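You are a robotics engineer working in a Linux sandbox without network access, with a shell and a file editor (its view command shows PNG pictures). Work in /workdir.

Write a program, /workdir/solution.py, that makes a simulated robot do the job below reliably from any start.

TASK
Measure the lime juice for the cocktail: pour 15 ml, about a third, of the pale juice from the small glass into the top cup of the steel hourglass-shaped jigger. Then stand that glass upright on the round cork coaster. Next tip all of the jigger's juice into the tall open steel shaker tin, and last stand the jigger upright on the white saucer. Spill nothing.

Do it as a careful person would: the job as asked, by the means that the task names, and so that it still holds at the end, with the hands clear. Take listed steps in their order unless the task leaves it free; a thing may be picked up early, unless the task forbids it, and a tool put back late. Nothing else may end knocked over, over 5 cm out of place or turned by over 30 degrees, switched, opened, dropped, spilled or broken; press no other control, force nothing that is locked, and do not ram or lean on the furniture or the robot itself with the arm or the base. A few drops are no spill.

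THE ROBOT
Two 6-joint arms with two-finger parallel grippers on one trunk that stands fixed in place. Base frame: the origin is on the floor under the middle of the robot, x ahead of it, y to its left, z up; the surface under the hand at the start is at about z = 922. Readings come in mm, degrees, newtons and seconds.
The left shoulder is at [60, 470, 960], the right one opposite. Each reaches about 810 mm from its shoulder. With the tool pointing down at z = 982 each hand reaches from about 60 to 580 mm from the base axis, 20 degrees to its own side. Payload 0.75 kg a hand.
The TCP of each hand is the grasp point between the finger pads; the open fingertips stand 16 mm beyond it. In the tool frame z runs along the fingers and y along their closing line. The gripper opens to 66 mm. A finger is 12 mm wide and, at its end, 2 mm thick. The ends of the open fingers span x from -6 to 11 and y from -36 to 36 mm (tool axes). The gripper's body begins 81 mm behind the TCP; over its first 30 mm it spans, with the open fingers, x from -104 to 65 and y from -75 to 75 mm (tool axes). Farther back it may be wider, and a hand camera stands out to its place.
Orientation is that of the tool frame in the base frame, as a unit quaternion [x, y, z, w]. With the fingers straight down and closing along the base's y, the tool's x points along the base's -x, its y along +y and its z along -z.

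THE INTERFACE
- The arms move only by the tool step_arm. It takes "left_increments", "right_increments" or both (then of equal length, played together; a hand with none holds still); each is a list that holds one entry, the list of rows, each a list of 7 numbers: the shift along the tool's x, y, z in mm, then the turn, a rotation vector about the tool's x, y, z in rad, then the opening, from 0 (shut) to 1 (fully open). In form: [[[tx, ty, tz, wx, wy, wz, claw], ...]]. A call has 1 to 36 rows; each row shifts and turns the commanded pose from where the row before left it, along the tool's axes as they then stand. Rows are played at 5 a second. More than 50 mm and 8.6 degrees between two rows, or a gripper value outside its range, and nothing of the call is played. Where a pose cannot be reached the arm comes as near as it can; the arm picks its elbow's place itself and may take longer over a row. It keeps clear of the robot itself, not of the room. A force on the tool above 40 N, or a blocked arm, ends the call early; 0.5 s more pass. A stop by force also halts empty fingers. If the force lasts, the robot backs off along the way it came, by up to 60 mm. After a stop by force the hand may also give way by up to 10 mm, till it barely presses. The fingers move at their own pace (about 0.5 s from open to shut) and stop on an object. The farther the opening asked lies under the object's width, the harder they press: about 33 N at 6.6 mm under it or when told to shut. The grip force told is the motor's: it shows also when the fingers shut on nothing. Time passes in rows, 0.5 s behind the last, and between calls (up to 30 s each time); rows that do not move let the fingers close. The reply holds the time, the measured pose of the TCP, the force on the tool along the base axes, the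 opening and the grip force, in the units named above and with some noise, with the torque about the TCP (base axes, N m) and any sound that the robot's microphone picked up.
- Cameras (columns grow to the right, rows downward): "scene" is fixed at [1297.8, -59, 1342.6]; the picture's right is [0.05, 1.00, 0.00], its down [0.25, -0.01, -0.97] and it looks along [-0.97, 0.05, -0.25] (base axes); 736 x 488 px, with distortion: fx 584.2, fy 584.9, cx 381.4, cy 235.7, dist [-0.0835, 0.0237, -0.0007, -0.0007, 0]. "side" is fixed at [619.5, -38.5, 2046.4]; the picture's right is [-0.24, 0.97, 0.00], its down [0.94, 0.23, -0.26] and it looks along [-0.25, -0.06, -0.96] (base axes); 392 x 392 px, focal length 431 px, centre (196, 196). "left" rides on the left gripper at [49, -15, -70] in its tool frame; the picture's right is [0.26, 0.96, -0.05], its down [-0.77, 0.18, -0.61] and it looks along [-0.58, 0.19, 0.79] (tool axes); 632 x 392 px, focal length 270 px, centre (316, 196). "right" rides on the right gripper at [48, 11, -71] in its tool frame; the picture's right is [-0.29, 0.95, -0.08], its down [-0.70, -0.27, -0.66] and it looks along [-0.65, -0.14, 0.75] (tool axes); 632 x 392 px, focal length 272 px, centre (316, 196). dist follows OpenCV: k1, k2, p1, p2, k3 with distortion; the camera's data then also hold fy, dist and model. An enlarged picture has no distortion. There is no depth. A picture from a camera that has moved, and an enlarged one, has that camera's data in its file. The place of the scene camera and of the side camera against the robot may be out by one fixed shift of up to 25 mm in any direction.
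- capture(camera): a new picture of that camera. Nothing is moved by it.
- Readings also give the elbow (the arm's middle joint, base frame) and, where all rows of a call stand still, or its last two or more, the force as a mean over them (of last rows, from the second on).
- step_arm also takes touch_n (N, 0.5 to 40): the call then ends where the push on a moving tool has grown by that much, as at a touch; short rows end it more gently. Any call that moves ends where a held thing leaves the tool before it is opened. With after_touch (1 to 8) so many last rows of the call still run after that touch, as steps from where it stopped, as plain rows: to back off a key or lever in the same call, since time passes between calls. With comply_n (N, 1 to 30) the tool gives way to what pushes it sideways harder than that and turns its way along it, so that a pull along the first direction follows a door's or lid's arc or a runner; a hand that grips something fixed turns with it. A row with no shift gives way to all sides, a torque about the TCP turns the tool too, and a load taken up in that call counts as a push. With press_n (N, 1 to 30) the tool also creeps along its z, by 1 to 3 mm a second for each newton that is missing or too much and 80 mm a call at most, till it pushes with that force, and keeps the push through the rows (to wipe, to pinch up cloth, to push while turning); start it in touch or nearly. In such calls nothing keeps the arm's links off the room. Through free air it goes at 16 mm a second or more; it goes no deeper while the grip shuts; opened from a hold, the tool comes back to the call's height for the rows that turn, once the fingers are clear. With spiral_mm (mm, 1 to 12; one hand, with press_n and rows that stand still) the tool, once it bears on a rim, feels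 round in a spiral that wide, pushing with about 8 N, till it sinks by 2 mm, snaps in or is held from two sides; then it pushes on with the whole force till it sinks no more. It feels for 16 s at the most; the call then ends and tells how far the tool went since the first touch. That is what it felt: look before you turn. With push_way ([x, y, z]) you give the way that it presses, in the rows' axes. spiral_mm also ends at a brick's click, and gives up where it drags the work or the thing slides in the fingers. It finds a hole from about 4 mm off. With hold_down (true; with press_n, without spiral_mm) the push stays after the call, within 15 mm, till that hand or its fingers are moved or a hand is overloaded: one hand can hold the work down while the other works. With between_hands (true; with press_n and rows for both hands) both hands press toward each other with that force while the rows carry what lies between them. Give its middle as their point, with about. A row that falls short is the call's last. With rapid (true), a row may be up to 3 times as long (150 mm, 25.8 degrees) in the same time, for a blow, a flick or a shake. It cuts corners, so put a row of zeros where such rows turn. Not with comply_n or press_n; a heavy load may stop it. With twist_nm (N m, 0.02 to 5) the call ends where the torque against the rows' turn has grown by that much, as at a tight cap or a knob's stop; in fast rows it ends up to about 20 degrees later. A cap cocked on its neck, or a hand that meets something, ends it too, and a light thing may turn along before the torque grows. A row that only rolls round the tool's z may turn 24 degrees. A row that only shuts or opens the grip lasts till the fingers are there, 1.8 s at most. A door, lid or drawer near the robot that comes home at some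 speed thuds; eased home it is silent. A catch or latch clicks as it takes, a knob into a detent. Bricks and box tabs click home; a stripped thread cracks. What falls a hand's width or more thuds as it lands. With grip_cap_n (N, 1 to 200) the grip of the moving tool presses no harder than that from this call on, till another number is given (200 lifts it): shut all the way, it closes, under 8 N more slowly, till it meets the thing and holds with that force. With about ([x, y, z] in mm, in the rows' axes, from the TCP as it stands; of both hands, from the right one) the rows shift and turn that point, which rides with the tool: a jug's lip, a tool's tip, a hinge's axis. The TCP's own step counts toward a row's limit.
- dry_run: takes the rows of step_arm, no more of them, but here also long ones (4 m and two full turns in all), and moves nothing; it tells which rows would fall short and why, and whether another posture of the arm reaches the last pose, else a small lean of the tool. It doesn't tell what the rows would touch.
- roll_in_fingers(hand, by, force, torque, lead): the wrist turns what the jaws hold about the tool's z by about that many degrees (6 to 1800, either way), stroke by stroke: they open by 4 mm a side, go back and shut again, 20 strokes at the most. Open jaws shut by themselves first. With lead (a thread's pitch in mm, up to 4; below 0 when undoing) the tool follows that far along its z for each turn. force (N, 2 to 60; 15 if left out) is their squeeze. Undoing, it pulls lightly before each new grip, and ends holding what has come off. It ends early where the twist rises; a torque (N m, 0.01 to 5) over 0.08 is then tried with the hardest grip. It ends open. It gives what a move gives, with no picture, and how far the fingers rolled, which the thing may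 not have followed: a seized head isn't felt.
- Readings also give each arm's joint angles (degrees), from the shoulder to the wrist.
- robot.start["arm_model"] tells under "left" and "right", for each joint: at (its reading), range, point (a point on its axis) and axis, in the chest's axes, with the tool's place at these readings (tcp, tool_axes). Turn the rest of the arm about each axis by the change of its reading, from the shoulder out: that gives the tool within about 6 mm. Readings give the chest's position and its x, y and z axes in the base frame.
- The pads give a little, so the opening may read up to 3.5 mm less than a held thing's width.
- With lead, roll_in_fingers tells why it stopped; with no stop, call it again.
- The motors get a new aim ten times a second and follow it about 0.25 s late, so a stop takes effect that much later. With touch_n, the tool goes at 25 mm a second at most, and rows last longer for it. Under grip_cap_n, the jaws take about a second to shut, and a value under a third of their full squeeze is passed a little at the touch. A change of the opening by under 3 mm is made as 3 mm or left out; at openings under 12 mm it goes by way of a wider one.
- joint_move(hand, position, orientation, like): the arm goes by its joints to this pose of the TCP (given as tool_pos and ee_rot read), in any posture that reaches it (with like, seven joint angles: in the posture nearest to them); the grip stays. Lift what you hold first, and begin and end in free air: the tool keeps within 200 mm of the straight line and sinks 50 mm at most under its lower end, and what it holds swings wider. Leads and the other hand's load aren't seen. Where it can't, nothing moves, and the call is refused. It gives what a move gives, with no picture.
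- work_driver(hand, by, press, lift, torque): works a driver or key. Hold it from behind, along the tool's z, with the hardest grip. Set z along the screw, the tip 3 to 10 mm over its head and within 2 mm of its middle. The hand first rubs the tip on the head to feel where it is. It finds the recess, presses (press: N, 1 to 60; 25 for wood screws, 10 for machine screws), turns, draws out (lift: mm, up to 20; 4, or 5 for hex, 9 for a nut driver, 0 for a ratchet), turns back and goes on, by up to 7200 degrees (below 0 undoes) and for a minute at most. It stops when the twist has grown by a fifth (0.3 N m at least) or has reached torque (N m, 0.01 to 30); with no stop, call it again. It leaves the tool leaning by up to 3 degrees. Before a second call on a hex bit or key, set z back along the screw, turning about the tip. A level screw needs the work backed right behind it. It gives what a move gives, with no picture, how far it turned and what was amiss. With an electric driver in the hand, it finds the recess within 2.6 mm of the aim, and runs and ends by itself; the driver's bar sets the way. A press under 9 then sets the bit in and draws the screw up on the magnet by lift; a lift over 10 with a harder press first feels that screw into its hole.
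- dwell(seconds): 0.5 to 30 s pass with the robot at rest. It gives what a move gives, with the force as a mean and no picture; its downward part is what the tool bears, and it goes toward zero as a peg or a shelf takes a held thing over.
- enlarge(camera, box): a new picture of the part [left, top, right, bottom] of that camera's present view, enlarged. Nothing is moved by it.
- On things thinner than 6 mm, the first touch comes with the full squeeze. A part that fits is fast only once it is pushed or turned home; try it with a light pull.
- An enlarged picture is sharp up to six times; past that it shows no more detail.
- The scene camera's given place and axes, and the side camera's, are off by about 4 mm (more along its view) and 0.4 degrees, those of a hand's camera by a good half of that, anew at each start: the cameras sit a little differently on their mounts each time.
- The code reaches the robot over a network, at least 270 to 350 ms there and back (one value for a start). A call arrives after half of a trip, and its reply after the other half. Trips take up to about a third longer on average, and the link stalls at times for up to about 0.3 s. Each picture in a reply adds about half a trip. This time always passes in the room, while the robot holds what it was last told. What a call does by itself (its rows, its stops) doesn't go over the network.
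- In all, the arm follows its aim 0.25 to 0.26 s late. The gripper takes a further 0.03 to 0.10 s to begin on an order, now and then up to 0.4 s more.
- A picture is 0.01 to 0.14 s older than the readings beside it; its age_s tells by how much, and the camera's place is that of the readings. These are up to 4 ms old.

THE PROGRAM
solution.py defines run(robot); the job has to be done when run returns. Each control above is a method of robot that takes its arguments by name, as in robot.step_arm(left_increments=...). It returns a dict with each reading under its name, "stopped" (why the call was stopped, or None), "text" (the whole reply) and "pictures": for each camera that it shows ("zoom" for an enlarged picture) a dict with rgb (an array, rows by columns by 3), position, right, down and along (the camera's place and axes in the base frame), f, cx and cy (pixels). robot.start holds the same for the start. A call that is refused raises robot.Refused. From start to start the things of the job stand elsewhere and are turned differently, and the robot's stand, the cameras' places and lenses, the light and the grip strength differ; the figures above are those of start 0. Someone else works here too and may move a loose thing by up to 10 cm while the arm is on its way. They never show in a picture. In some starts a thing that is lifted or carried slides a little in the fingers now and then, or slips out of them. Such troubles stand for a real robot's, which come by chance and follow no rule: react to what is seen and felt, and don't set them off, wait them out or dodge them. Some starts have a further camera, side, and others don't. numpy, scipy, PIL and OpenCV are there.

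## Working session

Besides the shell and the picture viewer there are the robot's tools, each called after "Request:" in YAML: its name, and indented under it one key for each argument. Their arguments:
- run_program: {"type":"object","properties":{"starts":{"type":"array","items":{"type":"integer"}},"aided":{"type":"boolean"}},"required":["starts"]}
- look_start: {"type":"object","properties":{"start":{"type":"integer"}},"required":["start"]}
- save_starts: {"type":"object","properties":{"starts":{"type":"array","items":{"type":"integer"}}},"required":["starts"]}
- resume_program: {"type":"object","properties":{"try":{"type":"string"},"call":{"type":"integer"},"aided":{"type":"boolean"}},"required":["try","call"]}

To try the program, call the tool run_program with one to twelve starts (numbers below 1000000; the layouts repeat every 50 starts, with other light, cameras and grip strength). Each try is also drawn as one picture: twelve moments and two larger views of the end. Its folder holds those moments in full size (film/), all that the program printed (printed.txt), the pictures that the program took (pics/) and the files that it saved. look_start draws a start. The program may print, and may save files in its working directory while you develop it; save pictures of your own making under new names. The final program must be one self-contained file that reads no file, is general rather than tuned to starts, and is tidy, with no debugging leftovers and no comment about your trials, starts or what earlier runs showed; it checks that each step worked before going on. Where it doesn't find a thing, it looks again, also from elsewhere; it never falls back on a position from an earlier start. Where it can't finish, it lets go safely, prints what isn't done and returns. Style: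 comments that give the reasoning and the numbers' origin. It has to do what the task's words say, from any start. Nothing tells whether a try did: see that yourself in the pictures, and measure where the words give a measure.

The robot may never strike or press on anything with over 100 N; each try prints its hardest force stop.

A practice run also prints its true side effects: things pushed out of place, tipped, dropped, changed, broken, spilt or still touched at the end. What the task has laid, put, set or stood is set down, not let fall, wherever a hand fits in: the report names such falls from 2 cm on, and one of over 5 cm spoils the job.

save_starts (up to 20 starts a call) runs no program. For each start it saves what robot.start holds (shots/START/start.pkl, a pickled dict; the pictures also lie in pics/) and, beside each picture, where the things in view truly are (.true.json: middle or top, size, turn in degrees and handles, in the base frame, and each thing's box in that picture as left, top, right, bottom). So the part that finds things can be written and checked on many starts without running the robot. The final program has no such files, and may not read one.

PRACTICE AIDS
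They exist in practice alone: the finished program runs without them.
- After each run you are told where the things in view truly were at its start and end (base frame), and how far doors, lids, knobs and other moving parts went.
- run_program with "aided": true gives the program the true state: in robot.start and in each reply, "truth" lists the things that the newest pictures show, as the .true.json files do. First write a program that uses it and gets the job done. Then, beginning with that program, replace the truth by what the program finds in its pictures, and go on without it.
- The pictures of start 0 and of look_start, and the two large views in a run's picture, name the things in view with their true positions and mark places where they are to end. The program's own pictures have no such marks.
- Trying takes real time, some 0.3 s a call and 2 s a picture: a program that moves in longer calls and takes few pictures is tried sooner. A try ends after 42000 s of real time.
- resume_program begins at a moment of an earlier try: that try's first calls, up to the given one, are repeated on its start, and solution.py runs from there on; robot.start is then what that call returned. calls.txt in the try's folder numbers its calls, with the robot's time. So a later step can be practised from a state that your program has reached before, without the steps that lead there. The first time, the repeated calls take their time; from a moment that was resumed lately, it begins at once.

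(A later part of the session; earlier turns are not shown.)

```bash
cd /workdir && cat parts/30_arm.py
```

```text
# ---------------------------------------------------------------------------------------------
# The arms
# ---------------------------------------------------------------------------------------------

# From robot.start["arm_model"]. The upper arm is cranked: 300 mm up and 60 mm ahead.
UPPER_ARM, CRANK, FOREARM, HAND = 305.9, 11.31, 300.0, 199.7
FULL_OPENING = 66.0
# Reading less command for each joint while it turns down (first row) and up (second row):
# friction holds it back, and gravity draws the shoulder forward. Each move updates these.
LAGS = np.array([[0.12, 2.2, 0.4, 0.25, 0.3, 0.2], [-0.15, 0.4, -0.35, -0.25, -0.1, -0.25]])
# How far the readings may be out: six joints in degrees, then the shoulder's place in mm.
ERROR_SIZES = np.array([1, 1.2, 1.2, 2, 2.5, 2, 12, 12, 12])
# Speeds in mm and degrees a second. At CARRYING, a stop within 0.2 s tilts the juice by 3 degrees.
TRAVELLING, CARRYING, CREEPING = (170, 36), (100, 25), (40, 12)


class Trouble(Exception):
    """A step did not work out."""


def links(shoulder, q):
    """Elbow, wrist and tool frame at the joint angles q."""
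    waist, upper, lower, roll, bend, twist = np.moveaxis(q, -1, 0)
    elbow = shoulder + UPPER_ARM * (about(Z, waist) @ about(Y, upper + CRANK))[..., 2]
    axes = about(Z, waist) @ about(Y, upper + lower)
    wrist = elbow + FOREARM * axes[..., 2]
    axes = axes @ about(Z, roll) @ about(Y, bend) @ about(Z, twist)
    return elbow, wrist, Frame(wrist + HAND * axes[..., 2], axes)


def joint_angles(shoulder, tool):
    """The inverse of links, with the elbow up. Beyond its reach the arm comes out straight."""
    x, y, z = np.moveaxis(tool(-HAND * Z) - shoulder, -1, 0)
    out, span = np.hypot(x, y), np.sqrt(x * x + y * y + z * z)
    cosine = (UPPER_ARM ** 2 + span ** 2 - FOREARM ** 2) / (2 * UPPER_ARM * span)
    upper = np.arctan2(out, z) - np.arccos(np.clip(cosine, -1, 1))
    lower = np.arctan2(out - UPPER_ARM * np.sin(upper), z - UPPER_ARM * np.cos(upper))
    waist, upper, lower = np.degrees([np.arctan2(y, x), upper, lower])
    hand = (about(Z, waist) @ about(Y, lower)).swapaxes(-1, -2) @ tool.R
    wrist = np.degrees([np.arctan2(hand[..., 1, 2], hand[..., 0, 2]),
                        np.arccos(np.clip(hand[..., 2, 2], -1, 1)),
                        np.arctan2(hand[..., 2, 1], -hand[..., 2, 0])])
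    return np.stack([waist, upper - CRANK, lower - upper + CRANK, *wrist], -1)


def hand_balls(opening, camera_y):
    """Balls (x, y, z, radius) that cover the hand, in tool axes. The fingers come first."""
    w = opening / 2
    finger = [(x, w + y, z, r) for xs, y, z, r in [((-1, 6), 1.5, 14, 3), ((-4, 7), 4, 4, 4.5),
                                                   ((-7, 7), 7, -8, 7), ((-9, 8), 10, -22, 9),
                                                   ((-13, 13), 14, -38, 11), ((-14, 14), 17, -60, 14)]
              for x in xs]
    body = [(0, y, -90, 20) for y in (-60, -30, 0, 30, 60)]  # the fingers' rail
    body += [(52, camera_y, -80, 14), (30, camera_y, -88, 10), (-12, 0, -120, 36),
             (-62, 0, -120, 28), (-94, 0, -113, 28), (-8, 0, -165, 36)]
    return np.vstack([finger, np.multiply(finger, (1, -1, 1, 1)), body])


FINGER_BALLS, HAND_BALLS = 24, 36
# How far behind the wrist, how far aside, and radius: its motors, then a flat plate.
FOREARM_BALLS = np.array([(0, 0, 38), (45, 0, 36), (90, 0, 34), (130, 0, 34)]
                         + [(back, aside, 21) for back in range(165, 310, 35) for aside in (-21, 21)])


class Arm:
    """One arm. Its methods take and give true joint angles: the readings with errors removed."""

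    def __init__(self, robot, side):
        self.robot, self.side, self.reply = robot, side, robot.start
        self.stated_shoulder = np.array([60, 470 if side == "left" else -470, 960.0])
        self.errors, self.sightings = np.zeros(9), []
        self.lags, self.senses = LAGS.copy(), np.zeros(6, int)
        self.command = self.readings - (0, 0.46, 0, 0, 0, 0)  # the shoulder's sag at rest
        self.opening = FULL_OPENING
        self.mount = self.stated_tool(self.readings).inverse() @ stated_camera(
            robot.start["pictures"][side])
        self.load = self.grip = None  # the thing that is held, and its frame in tool axes

    @property
    def readings(self):
        """Joint angles from the tool's pose, which is read more finely than they are."""
        axes = Rotation.from_quat(self.reply[self.side + "_ee_rot"]).as_matrix()
        return joint_angles(self.stated_shoulder, Frame(self.reply[self.side + "_tool_pos"], axes))

    @property
    def width(self):
        return self.reply[self.side + "_width"]

    @property
    def joints(self):
        return self.readings + self.errors[:6]

    @property
    def shoulder(self):
        return self.stated_shoulder + self.errors[6:]

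    @property
    def tool(self):
        return links(self.shoulder, self.joints)[2]

    def stated_tool(self, q):
        return links(self.stated_shoulder, q)[2]

    def solve(self, tool):
        return joint_angles(self.shoulder, tool)

    def balls(self, q, opening):
        """Centres and radii of balls that cover the hand, the forearm and the elbow."""
        elbow, wrist, tool = links(self.shoulder, q[..., None, :])
        hand = hand_balls(opening, self.mount.p[1])
        back, aside, radii = FOREARM_BALLS.T[..., None]
        forearm = wrist + back * unit(elbow - wrist) + aside * about(Z, q[..., :1])[..., 1]
        return np.concatenate([tool(hand[:, :3]), forearm], -2), np.r_[hand[:, 3], radii[:, 0]]

    def calibrate(self, readings, camera, depth):
        """Learn the errors from where the hand camera was seen to be, by things at that depth.

        They change a little with the posture (2 mm, 0.4 degrees), so the last sighting leads.
        """
        self.sightings.append((readings, camera, depth * Z))

        def misfit(sizes):
            errors, parts = sizes * ERROR_SIZES, [sizes]
            for q, seen, point in self.sightings:
                told = links(self.stated_shoulder + errors[6:], q + errors[:6])[2] @ self.mount
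                parts.append(np.r_[(told(point) - seen(point)) / 2,
                                   np.degrees(rotation_vector(told.R @ seen.R.T)) / 0.4])
            parts[-1] *= (8, 8, 8, 3, 3, 3)
            return np.concatenate(parts)

        self.errors = least_squares(misfit, self.errors / ERROR_SIZES).x * ERROR_SIZES
        LOG("  errors", self.errors, "last misfit", misfit(self.errors / ERROR_SIZES)[-6:] / (4, 4, 4, 7.5, 7.5, 7.5))  #D

    def play(self, commands, **options):
        """Send joint commands, one for each row of step_arm."""
        tools = self.stated_tool(np.vstack([self.command, commands]))
        back = tools.R[:-1].swapaxes(1, 2)
        rows = np.c_[Frame(ORIGIN, back)(np.diff(tools.p, axis=0)),
                     rotation_vector(back @ tools.R[1:]),
                     np.full(len(back), self.opening / FULL_OPENING)]
        options[self.side + "_increments"] = [rows.round(6).tolist()]
        self.reply = self.robot.step_arm(**options)
        stopped = self.reply["stopped"]
        self.command = self.readings - self.lags.mean(0) if stopped else commands[-1]
        self.carry_along()
        LOGMOVE(self, len(rows))  #D
        if stopped:
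            raise Trouble(f"the {self.side} arm was stopped: {stopped}")

    def carry_along(self):
        if self.load:
            self.load.place(self.tool @ self.grip)

    def set_opening(self, opening):
        self.opening = opening
        self.play(np.tile(self.command, (4, 1)))  # the fingers need up to 1 s

    def roll(self, twists):
        """Turn only the last joint, to one angle for each row. Friction holds the others still."""
        senses = (np.diff(np.r_[self.joints[5], twists]) > 0).astype(int)
        commands = np.tile(self.command, (len(twists), 1))
        commands[:, 5] = twists - self.errors[5] - LAGS[senses, 5]
        self.play(commands)
        self.senses[5] = senses[-1]

    def lead(self, path):
        """Play the joint path row by row, each joint's command ahead of it by its lag."""
        commands, last = [], self.joints
        for q in path:
            turning = abs(q - last) > 0.08  # readings come in tenths of a degree
            self.senses = np.where(turning, q > last, self.senses)
            last = np.where(turning, q, last)
            commands.append(q - self.errors[:6] - self.lags[self.senses, range(6)])
        self.play(np.array(commands + commands[-1:]))
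        self.lags[self.senses, range(6)] = self.readings - self.command
        self.lags = np.clip(self.lags, LAGS - 2, LAGS + 2)  # more than that is no friction

    def follow(self, path, speed):
        """Go along the joint path, starting and ending gently."""
        path = np.vstack([self.joints, path])
        tools = self.stated_tool(path)
        turns = np.degrees(length(rotation_vector(tools.R[1:] @ tools.R[:-1].swapaxes(1, 2))))
        seconds = np.max([length(np.diff(tools.p, axis=0)) / speed[0], turns / speed[1],
                          abs(np.diff(path, axis=0)).max(1) / (1.5 * speed[1])], 0)
        rows = np.r_[0, np.cumsum(5 * seconds + 1e-6)]
        calls = int(rows[-1] / 31) + 1
        share = rows[-1] / calls
        count = int(share) + 4
        pace = np.minimum(np.minimum(np.arange(count), np.arange(count)[::-1]) + 0.5, 3)
        for call in range(calls):
            at = share * (call + np.cumsum(pace) / pace.sum())
            self.lead(np.transpose([np.interp(at, rows, angles) for angles in path.T]))

    def settle(self, q, within):
        """Close in on the joint angles till the TCP is within so many mm of its aim."""
        for _ in range(6):
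            if length(self.tool.p - links(self.shoulder, q)[2].p) < within:
                return
            self.follow([q], CREEPING)

    def line(self, goal, speed=CREEPING, within=None):
        """Move the tool straight to a frame."""
        start, shares = self.tool, np.linspace(0, 1, 12)[1:, None]
        path = self.solve(Frame(start.p + shares * (goal.p - start.p),
                                turned(shares * rotation_vector(goal.R @ start.R.T)) @ start.R))
        self.follow(path, speed)
        if within:
            self.settle(path[-1], within)


    def lower(self):
        """Let the load down till it stands, and stop pressing.

        Friction drowns the force, but the arm is soft (0.5 N a mm): it is enough to ask for 4 mm
        at a time, and to notice that three such steps together have not brought it down.
        """
        start, lags, heights = self.tool, self.lags, []
        down = self.solve(Frame(start.p - 10 * Z, start.R)) - self.joints
        senses = np.where(abs(down) > 0.2, down > 0, self.senses)
        for depth in range(4, 41, 4):
            q = self.solve(Frame(start.p - depth * Z, start.R))
            self.play(np.linspace(self.command, q - self.errors[:6] - lags[senses, range(6)], 3)[1:])
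            heights.append(self.tool.p[2])
            if len(heights) > 3 and heights[-4] - heights[-1] < 3:
                break
        LOG("lower", np.array(heights) - start.p[2])  #D
        self.play(np.linspace(self.command, self.readings - lags.mean(0), 3))
```

```bash
cd /workdir && cat parts/40_plan.py
```

```text
# ---------------------------------------------------------------------------------------------
# Planning
# ---------------------------------------------------------------------------------------------

# How a vessel may be held: the fingers' pitch below level, the height, and its width there. The
# glass is taken just over its belly, the jigger at its waist or, to reach past things, by its cup.
Hold = namedtuple("Hold", "pitch height width")
HOLDS = {"glass": [Hold(pitch, 35, 58) for pitch in (28, 32, 37, 43, 50, 60)]
         + [Hold(pitch, 45, 57) for pitch in (22, 26, 50, 60, 70, 80, 90, 105)],
         "jigger": [Hold(pitch, 74, 17) for pitch in (10, 16, 22, 28, 34, 40)]
         + [Hold(pitch, 104, 35) for pitch in (10, 20, 28, 35, 42, 50)]}
# A vessel waits poised at a tilt that spills nothing, and is tipped as far as its last tilt by a
# roll of the wrist alone. At the aim tilt it runs hardest; its lip is then inset from the near rim
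# of what it fills and at a height over it. The stream lands some 20 mm ahead of the lip.
Pour = namedtuple("Pour", "poised aim last insets heights")
POURS = {"glass": Pour(50, 68, 73, (24,), (17, 20, 23, 26, 30)),
         "jigger": Pour(18, 65, 104, (32, 26), (40, 50, 60, 72))}
STAND_OFF = 85  # the open hand looks at a vessel from this far back before it closes in
LIFT = 32  # clears the saucer's rim and the bottle cap
SEAT = 6  # the coaster's top and the saucer's well lie this high
REST = np.array([0.0, -30, 80, 0, 110, 0])  # drawn up, behind the counter's edge
IMPOSSIBLE = 1e4  # a strain above this is beyond some limit
RELAY = 5  # the strain that is worth setting a vessel down and taking it anew
Leg = namedtuple("Leg", "arm hold pours foot")


def strain(value, limit, easy):
    """0 where the value is easy, rising without bound toward its limit."""
    return 1 / np.clip((value - limit) / (easy - limit), 1e-9, 1) - 1


def upright(places):
    """Frames from rows of x, y, z and heading."""
    return Frame(places[..., :3], about(Z, places[..., 3]))


def grip_of(hold):
    """The vessel's frame in tool axes."""
    return Frame(hold.height * Z, about(Y, 90 + hold.pitch)).inverse()


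def roll_for(tool, grip, tilt):
    """How far the tool must roll for the held vessel to have that tilt, to the same side."""
    axis, up = grip.R[:, 2], tool.R[..., 2, :]
    now = wrapped(bearing(axis) - bearing(up))
    cosine = ((np.cos(np.radians(tilt)) - axis[2] * up[..., 2])
              / np.maximum(length(axis[:2]) * length(up[..., :2]), 1e-9))
    return np.sign(now) * np.degrees(np.arccos(np.clip(cosine, -1, 1))) - now


class Planner:
    """Rates and chooses the moves of one arm: as it is, or as if it had a vessel in some hold."""

    def __init__(self, counter, arm, vessel=None, hold=None):
        self.arm, self.z, self.vessel = arm, counter.z, vessel or arm.load
        self.grip, self.width = (grip_of(hold), hold.width) if hold else (arm.grip, arm.width)
        self.things = [thing for thing in counter.things if thing is not self.vessel]
        self.known = np.array([thing.p[:2] for thing in counter.things if thing.kind in OF_THE_JOB])
        other = counter.other(arm)
        self.other = list(zip(*other.balls(other.joints, other.width)))[1::2]

    def strain(self, q, loaded, target=None):
        """How hard each posture is. The hand and its load may come close to the target."""
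        total = (strain(abs(q[..., 0]), 130, 110) + strain(q[..., 1], 68, 60)
                 + strain(q[..., 1], -80, -60) + strain(q[..., 2], 165, 150)
                 + strain(q[..., 2], 24, 50)  # a stretched arm sags and can't correct
                 + strain(q[..., 4], 10, 24) + strain(q[..., 4], 122, 112)  # nor a straight wrist
                 + strain(abs(q[..., 3]), 170, 150) + strain(abs(q[..., 5]), 171, 160))
        possible = total < IMPOSSIBLE
        total[possible] += self.closeness(q[possible], loaded, target)
        return total

    def closeness(self, q, loaded, target):
        centres, radii = self.arm.balls(q, self.width if loaded else FULL_OPENING)
        # The target is looked at from close by, so it needs less room than the usual 40 mm.
        room = np.where(np.arange(len(radii)) < FINGER_BALLS, 6, 25)
        if loaded:
            shape = self.vessel.shape
            z = np.linspace(18, shape.height - 18, 5)
            held = links(self.arm.shoulder, q[:, None])[2] @ self.grip
            centres = np.concatenate([centres, held(z[:, None] * Z)], 1)
            radii, room = np.r_[radii, np.interp(z, shape.z, shape.r)], np.r_[room, [6] * 5]
        heights = centres[..., 2] - radii - self.z
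        # Away from the job's things the counter holds others, up to 170 mm tall, that aren't sought.
        hand = centres[:, :HAND_BALLS]
        away = length(hand[:, ::3, None, :2] - self.known).min(2).repeat(3, 1)
        heights[:, :HAND_BALLS] -= np.clip(np.minimum(away - 170, hand[..., 0] - 200), 0, 175)
        gaps = np.ones(len(q))
        for thing in self.things:
            distances = (thing.distance(centres) - radii) / (room if thing is target else 40)
            gaps = np.minimum(gaps, distances.min(1))
        for centre, radius in self.other:
            distances = length(centres[:, ::2] - centre) - radii[::2] - radius
            gaps = np.minimum(gaps, distances.min(1) / 40 - 1)
        return strain(heights.min(1), 6, 28) + 1.5 * strain(gaps, 0.12, 1)

    def rate(self, paths, loaded, target=None):
        """The strain of each joint path: its worst, and no joint may jump."""
        jumps = abs(np.diff(paths, axis=-2)).max((-1, -2))
        return self.strain(paths, loaded, target).max(-1) + strain(jumps, 60, 35)

    def holding(self, frames):
        """The joint angles that put the vessel at these frames."""
        return self.arm.solve(frames @ self.grip.inverse())

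    def best_stand(self, foot, base=None):
        """The least strain of taking or leaving the vessel there, and the heading that gives it."""
        headings = np.arange(-180, 180, 5.0)
        tools = Frame(foot, about(Z, headings[:, None])) @ self.grip.inverse()
        back = np.linspace(STAND_OFF, 0, 4)[:, None] * tools.R[..., 2]
        places = np.concatenate([tools.p - back, tools.p + LIFT * Z], 1)
        paths = self.arm.solve(Frame(places, tools.R))
        strains = self.rate(paths, False, base) + abs(paths[:, -1, 3:]).sum(1) / 1000
        return strains.min(), headings[strains.argmin()]

    def pour_paths(self, target, ways):
        """Joint paths from upright beside the target to poised (the 5th point) and on to the end.

        A way is the heading of the stream, the vessel's spin about its axis, inset and height.
        """
        vessel, pour = self.vessel, POURS[self.vessel.kind]
        heading, spin, inset, height = ways.T[..., None]
        ahead = about(Z, heading)[..., 0]
        lip = Frame(target.axis_point(1) + height[..., None] * Z
                    + (inset[..., None] - target.size * target.shape.r[-1]) * ahead,
                    about(Z, heading) @ about(Y, pour.aim))
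        to_foot = -vessel.size * np.array([vessel.shape.r[-1], 0, vessel.shape.height])
        aimed = lip @ Frame(to_foot, about(Z, spin)) @ self.grip.inverse()
        tilts = np.r_[[pour.poised] * 4, np.linspace(pour.poised, pour.last, 6)]
        axes = aimed.R @ about(Z, roll_for(aimed, self.grip, tilts))
        axis = axes @ self.grip.R[:, 2]
        righting = unit(np.cross(axis, Z)) * np.arccos(np.clip(axis[..., 2:], -1, 1))
        shares = np.r_[np.linspace(1, 0, 5), [0] * 5][:, None]
        paths = self.arm.solve(Frame(aimed.p + shares * (10 * Z - 35 * ahead),
                                     turned(shares * righting) @ axes))
        swerves = wrapped(bearing(axis[:, -1]) - bearing(axis[:, 6]))
        return paths, np.where(abs(np.degrees(length(righting)) - tilts).max(1) < 1, swerves, 180)

    def best_pour(self, target):
        """The least strain of tipping the vessel into the target, and the way to do it."""
        pour = POURS[self.vessel.kind]
        spins = np.outer((1, -1), (40, 50, 60, 70, 80, 90, 100)).ravel()
        ways = grid(np.arange(-180, 180, 10), spins, pour.insets, pour.heights)
        paths, swerves = self.pour_paths(target, ways)
        # A stream that swerves or falls far may miss a narrow mouth.
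        worse = ways[:, 3] - pour.heights[0] + pour.insets[0] - ways[:, 2]
        strains = (2 * swerves / target.shape.radius) ** 2 + worse * (11 / target.shape.radius) ** 2
        strains[strains > 8] = np.inf
        strains[strains <= 8] += self.rate(paths[strains <= 8], True, target)
        return strains.min(), ways[strains.argmin()]

    def route(self, start, goal, posture, low, high):
        """An easy joint path between two points of any space that posture turns into joints.

        It leads through points that are scattered from low to high around the straight way.
        """
        random, loaded = np.random.default_rng(0), self.vessel is not None
        found = []
        for count in (80, 300, 900):
            nodes = start + random.random((count, 1)) * (goal - start)
            nodes += random.uniform(low, high, nodes.shape) * random.random((count, 1)) ** 0.5
            nodes = np.vstack([start, goal, nodes[self.strain(posture(nodes), loaded) < 6]])
            spans = length((nodes[:, None] - nodes) / np.subtract(high, low))
            linked = spans <= np.sort(spans)[:, :12].max(1)
            linked[:2] = True
            a, b = np.nonzero(np.triu(linked | linked.T, 1))
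            paths = posture(np.linspace(nodes[a], nodes[b], 18, axis=1))
            strains = (self.strain(paths[:, 1:], loaded).mean(1)
                       + strain(abs(np.diff(paths, axis=1)).max((1, 2)), 50, 25))
            costs = np.zeros_like(spans)
            costs[a, b] = np.where(strains < IMPOSSIBLE, 0.1 + spans[a, b] * (1 + 3 * strains), 0)
            total, towards = dijkstra(costs, False, 1, True)
            if np.isfinite(total[0]):
                stops = [0]
                while stops[-1] != 1:
                    stops.append(towards[stops[-1]])
                path = posture(np.vstack([np.linspace(nodes[i], nodes[j], 50)
                                          for i, j in zip(stops, stops[1:])]))
                strains = self.strain(path[2:], loaded)
                found.append((strains.max(), path))
                if strains.max() < 1 + strains[[0, -1]].max():
                    break
        worst, path = min(found, key=lambda pair: pair[0], default=(np.inf, None))
        LOG("route", self.arm.side, count, worst)  #D
        if worst > IMPOSSIBLE:
            raise Trouble(f"the {self.arm.side} arm has no free way")
        return path

    def viewpoints(self, point, distances, elevations, blockers=()):
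        """Postures in which the hand camera looks at the point, the easiest first.

        blockers: centres and radii of balls that it has to see past, besides the things.
        """
        distance, elevation, heading, roll = grid(distances, elevations, np.arange(-180, 180, 15),
                                                  np.arange(-180, 180, 30)).T
        sight = about(Z, heading) @ about(Y, 90 + elevation) @ about(Z, roll)
        # The fingers fill the picture's lower part, so it looks 12 degrees over its own axis.
        cameras = Frame(point - distance[:, None] * sight[..., 2], sight @ about(X, -12))
        q = self.arm.solve(cameras @ self.arm.mount.inverse())
        strains = self.strain(q, False) + distance / 150 + abs(elevation - elevations[0]) / 30
        strains += abs(q - self.arm.joints).sum(1) / 1000
        q, strains, eyes = (v[strains < IMPOSSIBLE] for v in (q, strains, cameras.p))
        if not len(q):
            raise Trouble(f"the {self.arm.side} hand finds no place to look from")
        line = np.linspace(point, eyes, 16, axis=1)[:, 2:]
        gaps = [thing.distance(line) for thing in self.things if thing.distance(point) > 40]
        gaps += [length(line - centre) - radius for centre, radius in zip(*blockers)]
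        return q[np.argsort(strains + np.minimum(strain(np.min(gaps, (0, 2)), 0, 25), 10))]


def free_spots(counter, vessel):
    """Free places for the vessel. They lie between things, so there is counter under them."""
    feet = np.array([(*thing.p[:2], counter.z) for thing in counter.standing
                     if thing.kind in OF_THE_JOB + ("shaker lid", "liqueur bottle")])
    spots = []
    for spot in np.linspace(feet[:, None], feet, 7).reshape(-1, 3):
        if (all(length(spot - thing.p) > thing.shape.radius + vessel.shape.radius + 15
                for thing in counter.standing if thing is not vessel)
                and all(length(spot - other) > 35 for other in spots)):
            spots.append(spot)
    return spots


def next_leg(counter, vessel, target, base):
    """The first leg of the easiest way to pour into the target, if any, and end on the base.

    Where no one hold serves for all of it, the vessel is set down on the counter in between.
    """
    holders = [(arm, hold) for arm in counter.arms.values() for hold in HOLDS[vessel.kind]]
    planners = [Planner(counter, arm, vessel, hold) for arm, hold in holders]
    firm = np.array([hold.height < 100 for _, hold in holders])  # a full cup can't be held so
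    pours = np.array([planner.best_pour(target)[0] if target and is_firm else np.inf
                      for planner, is_firm in zip(planners, firm)])
    ends = [vessel.p, base.p + SEAT * Z]
    for feet in (ends, ends + free_spots(counter, vessel)):
        stands = np.array([[planner.best_stand(foot, base)[0] for foot in feet]
                           for planner in planners]) + ~firm[:, None]
        plain = stands[:, :, None] + stands[:, None]  # by holder, from foot and to foot
        main = plain + pours[:, None, None] if target else plain
        extra = (plain.min(0) + RELAY) * (1 - np.eye(len(feet)))
        totals = extra[0, :, None] + main.min(0) + extra[:, 1]
        if totals.min() < RELAY:
            break
    if totals.min() > IMPOSSIBLE:
        raise Trouble(f"no arm has room to handle the {vessel.kind}")
    i, j = np.unravel_index(totals.argmin(), totals.shape)
    k, foot = (plain[:, 0, i].argmin(), feet[i]) if i else (main[:, 0, j].argmin(), feet[j])
    LOG("leg", vessel.kind, totals.min(), (int(i), int(j)), holders[k][0].side, holders[k][1], "take", stands[k, 0], "pour", pours[k], "put", stands[k, i or j], foot)  #D
    return Leg(*holders[k], pours=bool(target) and not i, foot=None if foot is ends[1] else foot)
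```

```bash
cd /workdir && cat parts/60_job.py
```

```text
# ---------------------------------------------------------------------------------------------
# The job
# ---------------------------------------------------------------------------------------------

ATTEMPTS = 6  # at each of the two vessels


def raised(frame, mm):
    return Frame(frame.p + mm * Z, frame.R)


def backed(tool, mm):
    return tool @ Frame(-mm * Z)


class Job:
    def __init__(self, robot):
        self.robot, self.counter = robot, Counter(robot)
        self.to_do = ["measure 15 ml into the jigger", "stand the glass on the coaster",
                      "tip the jigger into the tin", "stand the jigger on the saucer"]
        self.reaching = None  # the arm whose open fingers are round a vessel

    def travel(self, arm, q):
        """Take an empty hand to a posture, round whatever is in the way."""
        if abs(q - arm.joints).max() > 3:
            path = Planner(self.counter, arm).route(arm.joints, q, lambda joints: joints,
                                                    (-40, -40, -40, -60, -40, -60),
                                                    (40, 10, 30, 60, 40, 60))
            arm.follow(path, TRAVELLING)

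    def carry(self, arm, frame):
        """Take the held vessel to a frame, upright all the way."""
        planner, heading = Planner(self.counter, arm), bearing(arm.load.R[:, 0])
        goal = np.r_[frame.p, heading + wrapped(bearing(frame.R[:, 0]) - heading)]
        arm.follow(planner.route(np.r_[arm.load.p, heading], goal,
                                 lambda places: planner.holding(upright(places)),
                                 (-150, -150, 0, -50), (150, 150, 250, 50)), CARRYING)

    def look_over(self, arm, thing, choice=0):
        """Look down at a thing from a safe height; a later choice is another place."""
        postures = Planner(self.counter, arm).viewpoints(thing.axis_point(0.5), (300, 380, 480),
                                                         (55, 45, 65, 35))
        self.travel(arm, postures[min(8 * choice, len(postures) - 1)])
        return self.counter.look([arm], thing)

    def confirm(self, arms, thing, within, close=False):
        """Make sure that the thing is in sight and within so many mm of where it was."""
        was = thing.p
        views = self.counter.look(arms, thing, close)
        if not self.counter.shows(views, thing):
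            raise Trouble(f"the {thing.kind} is not to be seen")
        if length(thing.p - was) > within:
            raise Trouble(f"the {thing.kind} has been moved")
        return views

    def take(self, arm, vessel, hold):
        """Close in on the vessel by sight, grip it and lift it."""
        if not arm.sightings:
            self.look_over(arm, vessel)
        planner = Planner(self.counter, arm, vessel, hold)
        strain, heading = planner.best_stand(vessel.p)
        if strain > IMPOSSIBLE:
            raise Trouble(f"the {arm.side} hand has no room at the {vessel.kind}")

        def gripping():
            return Frame(vessel.p, about(Z, heading)) @ planner.grip.inverse()

        self.travel(arm, arm.solve(backed(gripping(), STAND_OFF)))
        self.confirm([arm], vessel, 15)
        # The open fingers clear the glass by 4 mm a side, so look again just short of it.
        self.reaching = arm
        arm.line(backed(gripping(), 48), within=2.5)
        views = self.confirm([arm], vessel, 10)
        if vessel.level:
            read_glass(views, vessel, self.counter.things)
        arm.line(backed(gripping(), 40), within=2.5)
        arm.line(gripping(), within=1.5)
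        arm.set_opening(hold.width + 3)  # a short last stroke doesn't jolt it
        arm.set_opening(0)
        LOG("width", arm.width, hold.width * vessel.size)  #D
        if abs(arm.width - hold.width * vessel.size) > 5:
            raise Trouble(f"the fingers have missed the {vessel.kind}")
        arm.load, arm.grip, self.reaching = vessel, planner.grip, None
        arm.line(raised(arm.tool, LIFT), within=8)
        if not self.counter.shows(self.counter.look([arm], vessel), vessel):
            raise Trouble(f"the {vessel.kind} is not to be seen in the hand")

    def put(self, arm, base, foot):
        """Stand the held vessel on the base, or on the counter if a foot is given."""
        vessel, spot = arm.load, foot is not None

        def seat():
            return foot if spot else base.p + SEAT * Z

        strain, heading = Planner(self.counter, arm).best_stand(seat(), base)
        if strain > IMPOSSIBLE:
            raise Trouble(f"the {arm.side} hand has no room to set the {vessel.kind} down")

        def seated():
            return Frame(seat(), about(Z, heading)) @ arm.grip.inverse()

        self.carry(arm, raised(seated() @ arm.grip, LIFT))
        for height, within in ((14, 15), (7, 10)):
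            if spot:
                self.counter.look([arm], vessel)
            else:
                self.confirm([arm], base, within)
            arm.line(raised(seated(), height), within=2)
        arm.lower()
        LOG("lowered", vessel.p - seat(), vessel.tilt); TRUTH(self.counter)  #D
        if abs(vessel.p[2] - seat()[2]) > 7:
            arm.line(raised(arm.tool, LIFT))
            raise Trouble(f"the {vessel.kind} has not come to rest at the right height")
        vessel.place(Frame((*vessel.p[:2], seat()[2])))
        arm.load, self.reaching = None, arm
        self.withdraw()
        self.confirm([arm], vessel, 15)

    def withdraw(self):
        """Open the fingers that are round a vessel and draw them back."""
        arm = self.reaching
        if arm:
            arm.set_opening(FULL_OPENING)
            self.reaching = None
            arm.line(backed(raised(arm.tool, 4), STAND_OFF))

    def post_watcher(self, arm, target, path):
        """Bring the other hand's camera to where it sees the target's mouth past the arm's path."""
        watcher = self.counter.other(arm)
        planner = Planner(self.counter, watcher)
        centres, radii = arm.balls(path[[0, 4, -1]], arm.width)
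        planner.other += list(zip(centres[1:].reshape(-1, 3), np.tile(radii, 2)))[1::2]
        load = (links(arm.shoulder, path[4])[2] @ arm.grip)(np.outer((20, 55), Z))
        blockers = np.vstack([centres[1], load]), np.r_[radii, 30, 30]
        self.travel(watcher, planner.viewpoints(target.axis_point(0.95), (180, 230, 290, 360, 450),
                                                (50, 40, 60, 70, 30), blockers)[0])
        return watcher

    def pour(self, arm, target):
        """Poise the held vessel's lip over the target by sight, pour, and right it again."""
        vessel = arm.load
        strain, way = Planner(self.counter, arm).best_pour(target)
        LOG("pour", strain, way)  #D
        if strain > IMPOSSIBLE:
            raise Trouble(f"the {arm.side} hand has no room over the {target.kind}")

        def path():
            return Planner(self.counter, arm).pour_paths(target, way[None])[0][0]

        self.carry(arm, raised(links(arm.shoulder, path()[0])[2] @ arm.grip, 10))
        arms = [arm, self.post_watcher(arm, target, path())] if vessel.level else [arm]
        self.confirm(arms, target, 15)
        try:
            arm.follow(path()[:5], CREEPING)
            for _ in range(3):
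                arm.settle(path()[4], 1.5)
                self.confirm(arms, target, 10, close=True)
                LOG("poised off", arm.tool.p - links(arm.shoulder, path()[4])[2].p)  #D
                if length(arm.tool.p - links(arm.shoulder, path()[4])[2].p) < target.shape.radius / 9:
                    break
            CHECKPOINT(self.counter, vessel.kind)  #D
            if STOP_AT == vessel.kind: import os; os._exit(0)  #D
            if vessel.level:
                self.dose(arms, target)
            else:
                self.empty(arm, target)
        finally:
            arm.follow(path()[4::-1], CARRYING)
        for watcher in arms[1:]:
            self.travel(watcher, REST)

    def tip(self, arm, tilts):
        """Roll the held vessel through these tilts, one for each row."""
        arm.roll(arm.joints[5] + roll_for(arm.tool, arm.grip, np.asarray(tilts)))

    def dose(self, arms, jigger):
        """Pour the measure from the poised glass, read the jigger, and top it up if it is short."""
        glass, poured = arms[0].load, 0.0
        volume, poised = volume_in(glass, glass.level), glass.tilt
        for _ in range(3):
            tilts = dash_tilts(glass, volume - poured, MEASURE - poured)
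            LOG("dash", volume - poured, "from", poised, tilts)  #D
            self.tip(arms[0], np.r_[np.linspace(poised, tilts[0], 5), [tilts[0]] * 4, tilts, poised])
            self.robot.dwell(seconds=2)  # till it has stopped sloshing
            poured = self.read(arms, jigger) or MEASURE
            LOG("POURED", poured)  #D
            glass.level = level_of(glass, volume - poured)
            if poured > MEASURE - 2:
                break

    def read(self, arms, jigger):
        """The ml in the jigger, from close views of its cup."""
        views = [self.counter.view(name, [(jigger.axis_point(0.85), 45)])
                 for name in [*self.counter.fixed, arms[-1].side]]
        views = [view for view in views if view]
        for view in views:
            view.camera = copy(view.camera)
            fit([view], [jigger], shifts_of([view.camera], 2), self.counter.things, (5, 3, 2, 1))
            SHOW("read", view, self.counter.things)  #D
        return read_jigger(views, jigger, self.counter.things)

    def empty(self, arm, tin):
        """Tip the jigger past level: briskly, so that nothing creeps back along its side."""
        jigger = arm.load
        self.tip(arm, np.linspace(jigger.tilt, POURS["jigger"].last, 8)[[1, 2, 3, 4, 5, 6, 7, 7]])
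        self.robot.dwell(seconds=2)
        self.counter.look([arm], tin)
        if jigger.tilt < 95:
            raise Trouble("the jigger has not been tipped far enough")

    def recover(self):
        """After a trouble, see what is still held and get the fingers clear of what is not."""
        for arm in self.counter.arms.values():
            if arm.load and arm.width < 10:
                arm.load.place(Frame((*arm.load.axis_point(0.5)[:2], self.counter.z)))
                arm.load, self.reaching = None, arm
        self.withdraw()

    def serve(self, vessel, target, base):
        """Pour from the vessel into the target, then stand it on the base."""
        counter, leg, troubles = self.counter, None, 0
        while target or length(vessel.p - base.p) > 20 or vessel not in counter.standing:
            try:
                self.recover()
                if vessel in counter.standing:
                    counter.look()
                    leg = next_leg(counter, vessel, target, base)
                    self.travel(counter.other(leg.arm), REST)
                    self.take(leg.arm, vessel, leg.hold)
                if leg.pours and target:
                    self.pour(leg.arm, target)
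                    target = None
                    self.to_do.pop(0)
                self.put(leg.arm, base, leg.foot)
            except Trouble as trouble:
                troubles += 1
                LOG("TROUBLE", trouble)  #D
                if troubles == ATTEMPTS:
                    raise
                print(f"Trying again: {trouble}.")
        self.to_do.pop(0)

    def work(self):
        counter = self.counter
        counter.survey()
        self.serve(counter["glass"], counter["jigger"], counter["coaster"])
        read_glass(counter.look(subject=counter["glass"]), counter["glass"], counter.things)  #D
        self.serve(counter["jigger"], counter["tin"], counter["saucer"])
        for arm in counter.arms.values():
            self.travel(arm, REST)


def run(robot):
    job = Job(robot)
    try:
        job.work()
    except Trouble as trouble:
        print(f"Giving up: {trouble}.")
    print("Not done: " + "; ".join(job.to_do) + "." if job.to_do else "Done.")
```

```bash
cd /workdir && cat parts/42_juice.py parts/45_counter.py
```

```text
# ---------------------------------------------------------------------------------------------
# The juice
# ---------------------------------------------------------------------------------------------

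MEASURE = 15.0
# The heights of the lines engraved in the jigger's top cup and of its brim, and what they hold.
JIGGER_LINES = np.array([(77, 0), (93.2, 5), (98.1, 7.5), (107.7, 15), (114.9, 22.5), (121, 30)]).T


def read_glass(views, glass, things):
    """Set the standing glass's level to the height at which a ring lies best on edges."""
    levels, found = np.arange(10, 45, 0.2), []
    for glass.level in levels:
        found.append(evidence(views, glass, things)[0])
    glass.level = levels[np.argmax(found)]
    LOG("glass level", glass.level, "ml", volume_in(glass, glass.level), "peak", max(found) - np.median(found), "size", glass.size * 100)  #D


def slices_of(glass):
    """Heights and radii of thin slices of the glass's hollow, and the ml in each per mm²."""
    z = np.linspace(*HOLLOWS["glass"][0, [0, -1]], 400)
    return z, np.interp(z, *HOLLOWS["glass"]), (z[1] - z[0]) * glass.size ** 3 / 1000


def volume_in(glass, level):
    z, r, scale = slices_of(glass)
    return np.interp(level, z, np.cumsum(np.pi * r ** 2) * scale)


def level_of(glass, volume):
    z, r, scale = slices_of(glass)
    return np.interp(volume, np.cumsum(np.pi * r ** 2) * scale, z)


def brim_tilt(glass, volume):
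    """The tilt at which that much juice just reaches the glass's lip."""
    z, r, scale = slices_of(glass)
    tilts = np.arange(89, 20, -1)
    # The level plane through the lip cuts each slice at this share of its radius.
    cut = np.clip((r[-1] - (z[-1] - z) / np.tan(np.radians(tilts))[:, None]) / r, -1, 1)
    held = (r ** 2 * (np.arccos(cut) - cut * np.sqrt(1 - cut ** 2))).sum(1) * scale
    return np.interp(volume, held, tilts)


def dash_tilts(glass, volume, wanted):
    """The tilts, one for each row, that pour the wanted ml out of that volume.

    A slow trickle creeps back under the glass and splashes, so the juice goes in one short dash.
    As over a round weir, the flow grows with the square of the tilt beyond the brim.
    """
    start = brim_tilt(glass, volume) - 7
    peak = brim_tilt(glass, volume - wanted) + 2.0 * np.sqrt(wanted)
    return start + (peak - start) * np.array([0, 0.3, 0.65, 1, 1, 0.65, 0.3, 0])


def read_jigger(views, jigger, things):
    """The ml in the jigger, by where steel meets yellow on its far wall; None if that's not seen."""
    z, best = np.arange(82, 121, 0.2), (0.15, None)
    for view in views:
        eye = jigger.local(view.camera.p) / jigger.size
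        across = about(Z, bearing(-eye) + np.arange(-60, 61, 2))[:, :, 0]
        wall = np.interp(z, *HOLLOWS["jigger"])[:, None, None] * across + z[:, None, None] * Z
        at_rim = wall + (eye - wall) * (jigger.shape.height - wall[..., 2:]) / (eye - wall)[..., 2:]
        points = jigger(wall * jigger.size)
        pixels = view.project(points)
        seen = (length(at_rim[..., :2]) < 20.8) & (view.read(view.edges[0], pixels)[..., 2] > 0.5)
        for thing in things:
            if thing is not jigger:
                seen &= ~thing.hides(points.reshape(-1, 3), view.camera.p, 2).reshape(seen.shape)
        yellow = np.log(view.read(view.rgb, pixels) + 20.0) @ (0.3, 0.7, -1)
        # Compare the colours 1 mm under and over each height.
        steps = np.array([np.median(step[ok]) if ok.sum() > 12 else 0 for step, ok
                          in zip(yellow[:-10] - yellow[10:], seen[:-10] & seen[10:])])
        steps = np.convolve(steps, np.ones(9) / 9, "same")
        LOG("  jigger step", steps.max(), z[steps.argmax() + 5], "seen from", z[seen.sum(1) > 12][:1])  #D
        if steps.max() > best[0]:
            best = steps.max(), np.interp(z[steps.argmax() + 5], *JIGGER_LINES) * jigger.size ** 3
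    return best[1]

# ---------------------------------------------------------------------------------------------
# Keeping track of the counter
# ---------------------------------------------------------------------------------------------

# From these postures the left hand, high above all bottles, overlooks the counter.
OVERVIEWS = np.array([(-22, 0, 46, 0, 85, -165), (-40, 10, 36, 0, 75, -165),
                      (-58, 10, 36, 0, 80, -165)], float)
FIXED_CAMERA = Doubt(15, 0.4, 2.5)  # as told: up to 25 mm and about 0.4 degrees
# Corners of a finger, outward from its pad, with some room for the camera's mounting.
FINGER = np.array([(x, y, z) for z, xs, ys in [(18, (-6, 11), (-1, 5)), (-52, (-30, 30), (4, 29))]
                   for x in xs for y in ys], float)


class Counter:
    """What is known of the things on the counter, and the cameras that tell it."""

    def __init__(self, robot):
        self.robot, self.pictures = robot, robot.start["pictures"]
        self.arms = {side: Arm(robot, side) for side in ("left", "right")}
        self.fixed = {name: stated_camera(self.pictures[name])
                      for name in ("side", "scene") if name in self.pictures}
        self.things, self.z = [], COUNTER_Z
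        for side, arm in self.arms.items():
            # The open fingers in its picture tell where the camera truly sits on the hand.
            fit([View(self.pictures[side], arm.mount)], [OpenFingers()],
                shifts_of([arm.mount], 2.5), reaches=(8, 6, 4, 3, 2))

    def __getitem__(self, kind):
        return next(thing for thing in self.things if thing.kind == kind)

    @property
    def standing(self):
        held = [arm.load for arm in self.arms.values()]
        return [thing for thing in self.things if thing not in held]

    def other(self, arm):
        return self.arms["right" if arm.side == "left" else "left"]

    def view(self, name, subjects=(), tiles=1):
        """A new view, enlarged on the subjects, each a middle and a radius; None if out of sight.

        With tiles it is joined from that many enlargements each way, for more detail.
        """
        arm, stated = self.arms.get(name), self.pictures[name]
        camera = arm.tool @ arm.mount if arm else self.fixed[name]
        low, high = np.zeros(2), np.array(stated["rgb"].shape[1::-1])
        if subjects:
            local = camera.local(np.array([middle for middle, _ in subjects]))
            scale = stated["f"] / np.maximum(local[:, 2:], 1)
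            pixels = local[:, :2] * scale + (stated["cx"], stated["cy"])
            radii = scale * [[radius] for _, radius in subjects]
            low, high = np.clip([(pixels - radii).min(0), (pixels + radii).max(0)], low, high)
        if min(high - low) < 16:
            return None
        corners = low + grid(range(tiles), range(tiles)) * (high - low) / tiles
        boxes = np.clip([corners - 3, corners + (high - low) / tiles + 3], low, high)
        parts = [self.robot.enlarge(camera=name, box=box)["pictures"]["zoom"]
                 for box in np.hstack(boxes).astype(int).tolist()]
        view = View(joined(parts), camera)
        for some in self.arms.values():
            if some is arm:
                finger = FINGER + Y * arm.width / 2
                view.mask(hulls=[arm.tool(finger * (1, side, 1)) for side in (1, -1)])
            else:
                view.mask(balls=np.column_stack(some.balls(some.joints, some.width)))
        return view

    def doubt(self, arm):
        """A hand camera swings about the wrist: by up to 6 degrees till the arm is calibrated."""
        wrist = arm.mount.local(-HAND * Z)
        return Doubt(4, 0.8, 0, wrist) if arm.sightings else Doubt(15, 4, 8, wrist)

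    def calibrate(self, arm, readings, view):
        depths = [view.camera.local(thing.axis_point(0.5))[2] for thing in self.standing
                  if (matched_share([view], thing, self.things) or 0) > 0.25]
        if depths:
            arm.calibrate(readings, view.camera, min(depths))

    def survey(self):
        """Find all things and the counter's height, and bring the cameras into line."""
        arm, readings = self.arms["left"], {}
        arm.follow([REST], TRAVELLING)
        self.other(arm).follow([REST], TRAVELLING)
        doubts = {self.view(name, tiles=3 if name == "side" else 2): FIXED_CAMERA
                  for name in self.fixed}
        for posture in OVERVIEWS:
            arm.follow(np.linspace(arm.joints, posture, 20), TRAVELLING)
            view = self.view(arm.side)
            doubts[view], readings[view] = self.doubt(arm), arm.readings
        for v in doubts: SHOW("raw", v, [], readings=readings.get(v))  #D
        self.things = find_layout(doubts)
        self.z = self.things[0].p[2]
        read_glass(list(doubts), self["glass"], self.things)
        for view in readings:
            self.calibrate(arm, readings[view], view)
        for t in self.things: LOG(t.kind, t.p, t.size, matched_share(list(doubts), t, self.things))  #D
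        for v in doubts: SHOW("survey", v, self.things)  #D


    def track(self, views, thing):
        """Seek a thing that doesn't show where it was. True if it clearly stands elsewhere."""
        views = coarse(views, thing)
        others = [other for other in self.things if other is not thing]
        if (matched_share(views, thing, others) or 1) > 0.27:
            return False
        steps = np.arange(-120, 121, 60)  # it may have been moved by 100 mm
        places, found = evidence_map(views, thing.kind, thing.p[2],
                                     thing.p[:2] + grid(steps, steps), others)
        for other in self.standing:
            if other is not thing and abs(other.p[2] - thing.p[2]) < SEAT / 2:
                found[overlaps(thing.kind, places, other)] = -np.inf
        moved = found.max() > 30 + 2 * max(evidence(views, thing, others, blur=1.2)[0], 0)
        LOG("  track", thing.kind, matched_share(views, thing, others), "found", found.max(), places[found.argmax()] - thing.p, "MOVED" if moved else "")  #D
        if moved:
            thing.p = places[found.argmax()]
        return moved

    def track_load(self, arm, view):
        """Follow the load if the hand's camera shows that it has slid or swung between the pads."""
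        tool, views = arm.tool, coarse([view], arm.load)
        slides = grid(np.arange(-20, 21, 2), [0], np.arange(-12, 13, 2)) @ tool.R.T
        swings, found = np.radians(np.arange(-24, 25, 3))[:, None] * tool.R[:, 1], []
        for swing in swings:
            trial = copy(arm.load)
            trial.move(ORIGIN, swing, tool.p)
            found.append(evidence(views, trial, (), slides, 1.2)
                         - 0.7 * (np.degrees(length(swing)) + length(slides)))  # small is likelier
        i, j = np.unravel_index(np.argmax(found), np.shape(found))
        gain = found[i][j] - evidence(views, arm.load, blur=1.2)[0]
        LOG("  load", 3 * i - 24, slides[j] @ tool.R, gain, "SLID" if gain > 16 else "")  #D
        if gain > 16:
            arm.load.move(slides[j], swings[i], tool.p)
            arm.grip = tool.inverse() @ arm.load

    def align(self, arm, view, others):
        """Shift a hand's camera to where it best sees the things and the others see its load."""
        view.camera.place(arm.tool @ arm.mount)
        if not arm.sightings:
            return self.doubt(arm).align(view, self.standing)
        arm.carry_along()
        shifts = grid(*[np.arange(-18, 19, 3)] * 3)
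        found = sum(evidence(coarse([view], thing), thing, self.things, -shifts, 1.2)
                    for thing in self.standing) - 0.15 * length(shifts) ** 2
        if arm.load and others:
            found += evidence(coarse(others, arm.load), arm.load, self.things, shifts, 1.2)
        freedoms = self.doubt(arm).freedoms(view.camera, arm.load)
        Freedom(freedoms[0].frames, shifts[found.argmax()]).apply(1)
        fit([view] + others, self.things, freedoms, self.things, (8, 5, 3))

    def look(self, arms=(), subject=None, close=False):
        """Bring all up to date by these hands' cameras and the fixed ones, and give the views."""
        framed = [subject] if close else self.things
        around = [(thing.axis_point(0.7), 140) for thing in framed]
        hands = {arm: self.view(arm.side) for arm in arms}
        views = [self.view(name, around) for name in self.fixed]
        views = [view for view in views if view] + list(hands.values())
        for arm, view in hands.items():
            if arm.load:
                self.track_load(arm, view)
        for _ in range(2):
            for arm, view in hands.items():
                self.align(arm, view, [other for other in views if other is not view])
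            if not any([self.track(views, thing) for thing in self.standing if thing in framed]):
                break
        freedoms = [f for thing in self.standing if thing in framed
                    for f in shifts_of([thing], 2, (X, Y))]
        for arm, view in hands.items():
            freedoms += self.doubt(arm).freedoms(view.camera, arm.load)
            if arm.load:
                freedoms += shifts_of([arm.load], 0.6) + turns_of([arm.load], 0.6, arm.tool.p)
        fit(views, self.things, freedoms, self.things)
        for arm, view in hands.items():
            was = arm.tool  #D
            arm.calibrate(arm.readings, view.camera, length((arm.load or subject).p - view.camera.p))
            LOG("look", arm.side, subject.kind, "tool", arm.tool.p - was.p, np.degrees(rotation_vector(arm.tool.R @ was.R.T)), "shares", np.array([matched_share([v.coarse(subject.p)], subject, self.things) or -1 for v in views]))  #D
            if arm.load:
                arm.grip = arm.mount @ view.camera.inverse() @ arm.load
                arm.carry_along()
                LOG("  grip", arm.grip.inverse().p, np.degrees(np.arcsin(arm.grip.R[1:, 2])), "tilt", arm.load.tilt, np.array([matched_share([v.coarse(arm.load.p)], arm.load, self.things) or -1 for v in views]))  #D
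        TRUTH(self, [SHOW("look", v, self.things) for v in views][0])  #D
        return views

    def shows(self, views, thing):
        """Whether the views show the thing where it is thought to be."""
        return evidence(coarse(views, thing), thing, self.things)[0] > 10
```

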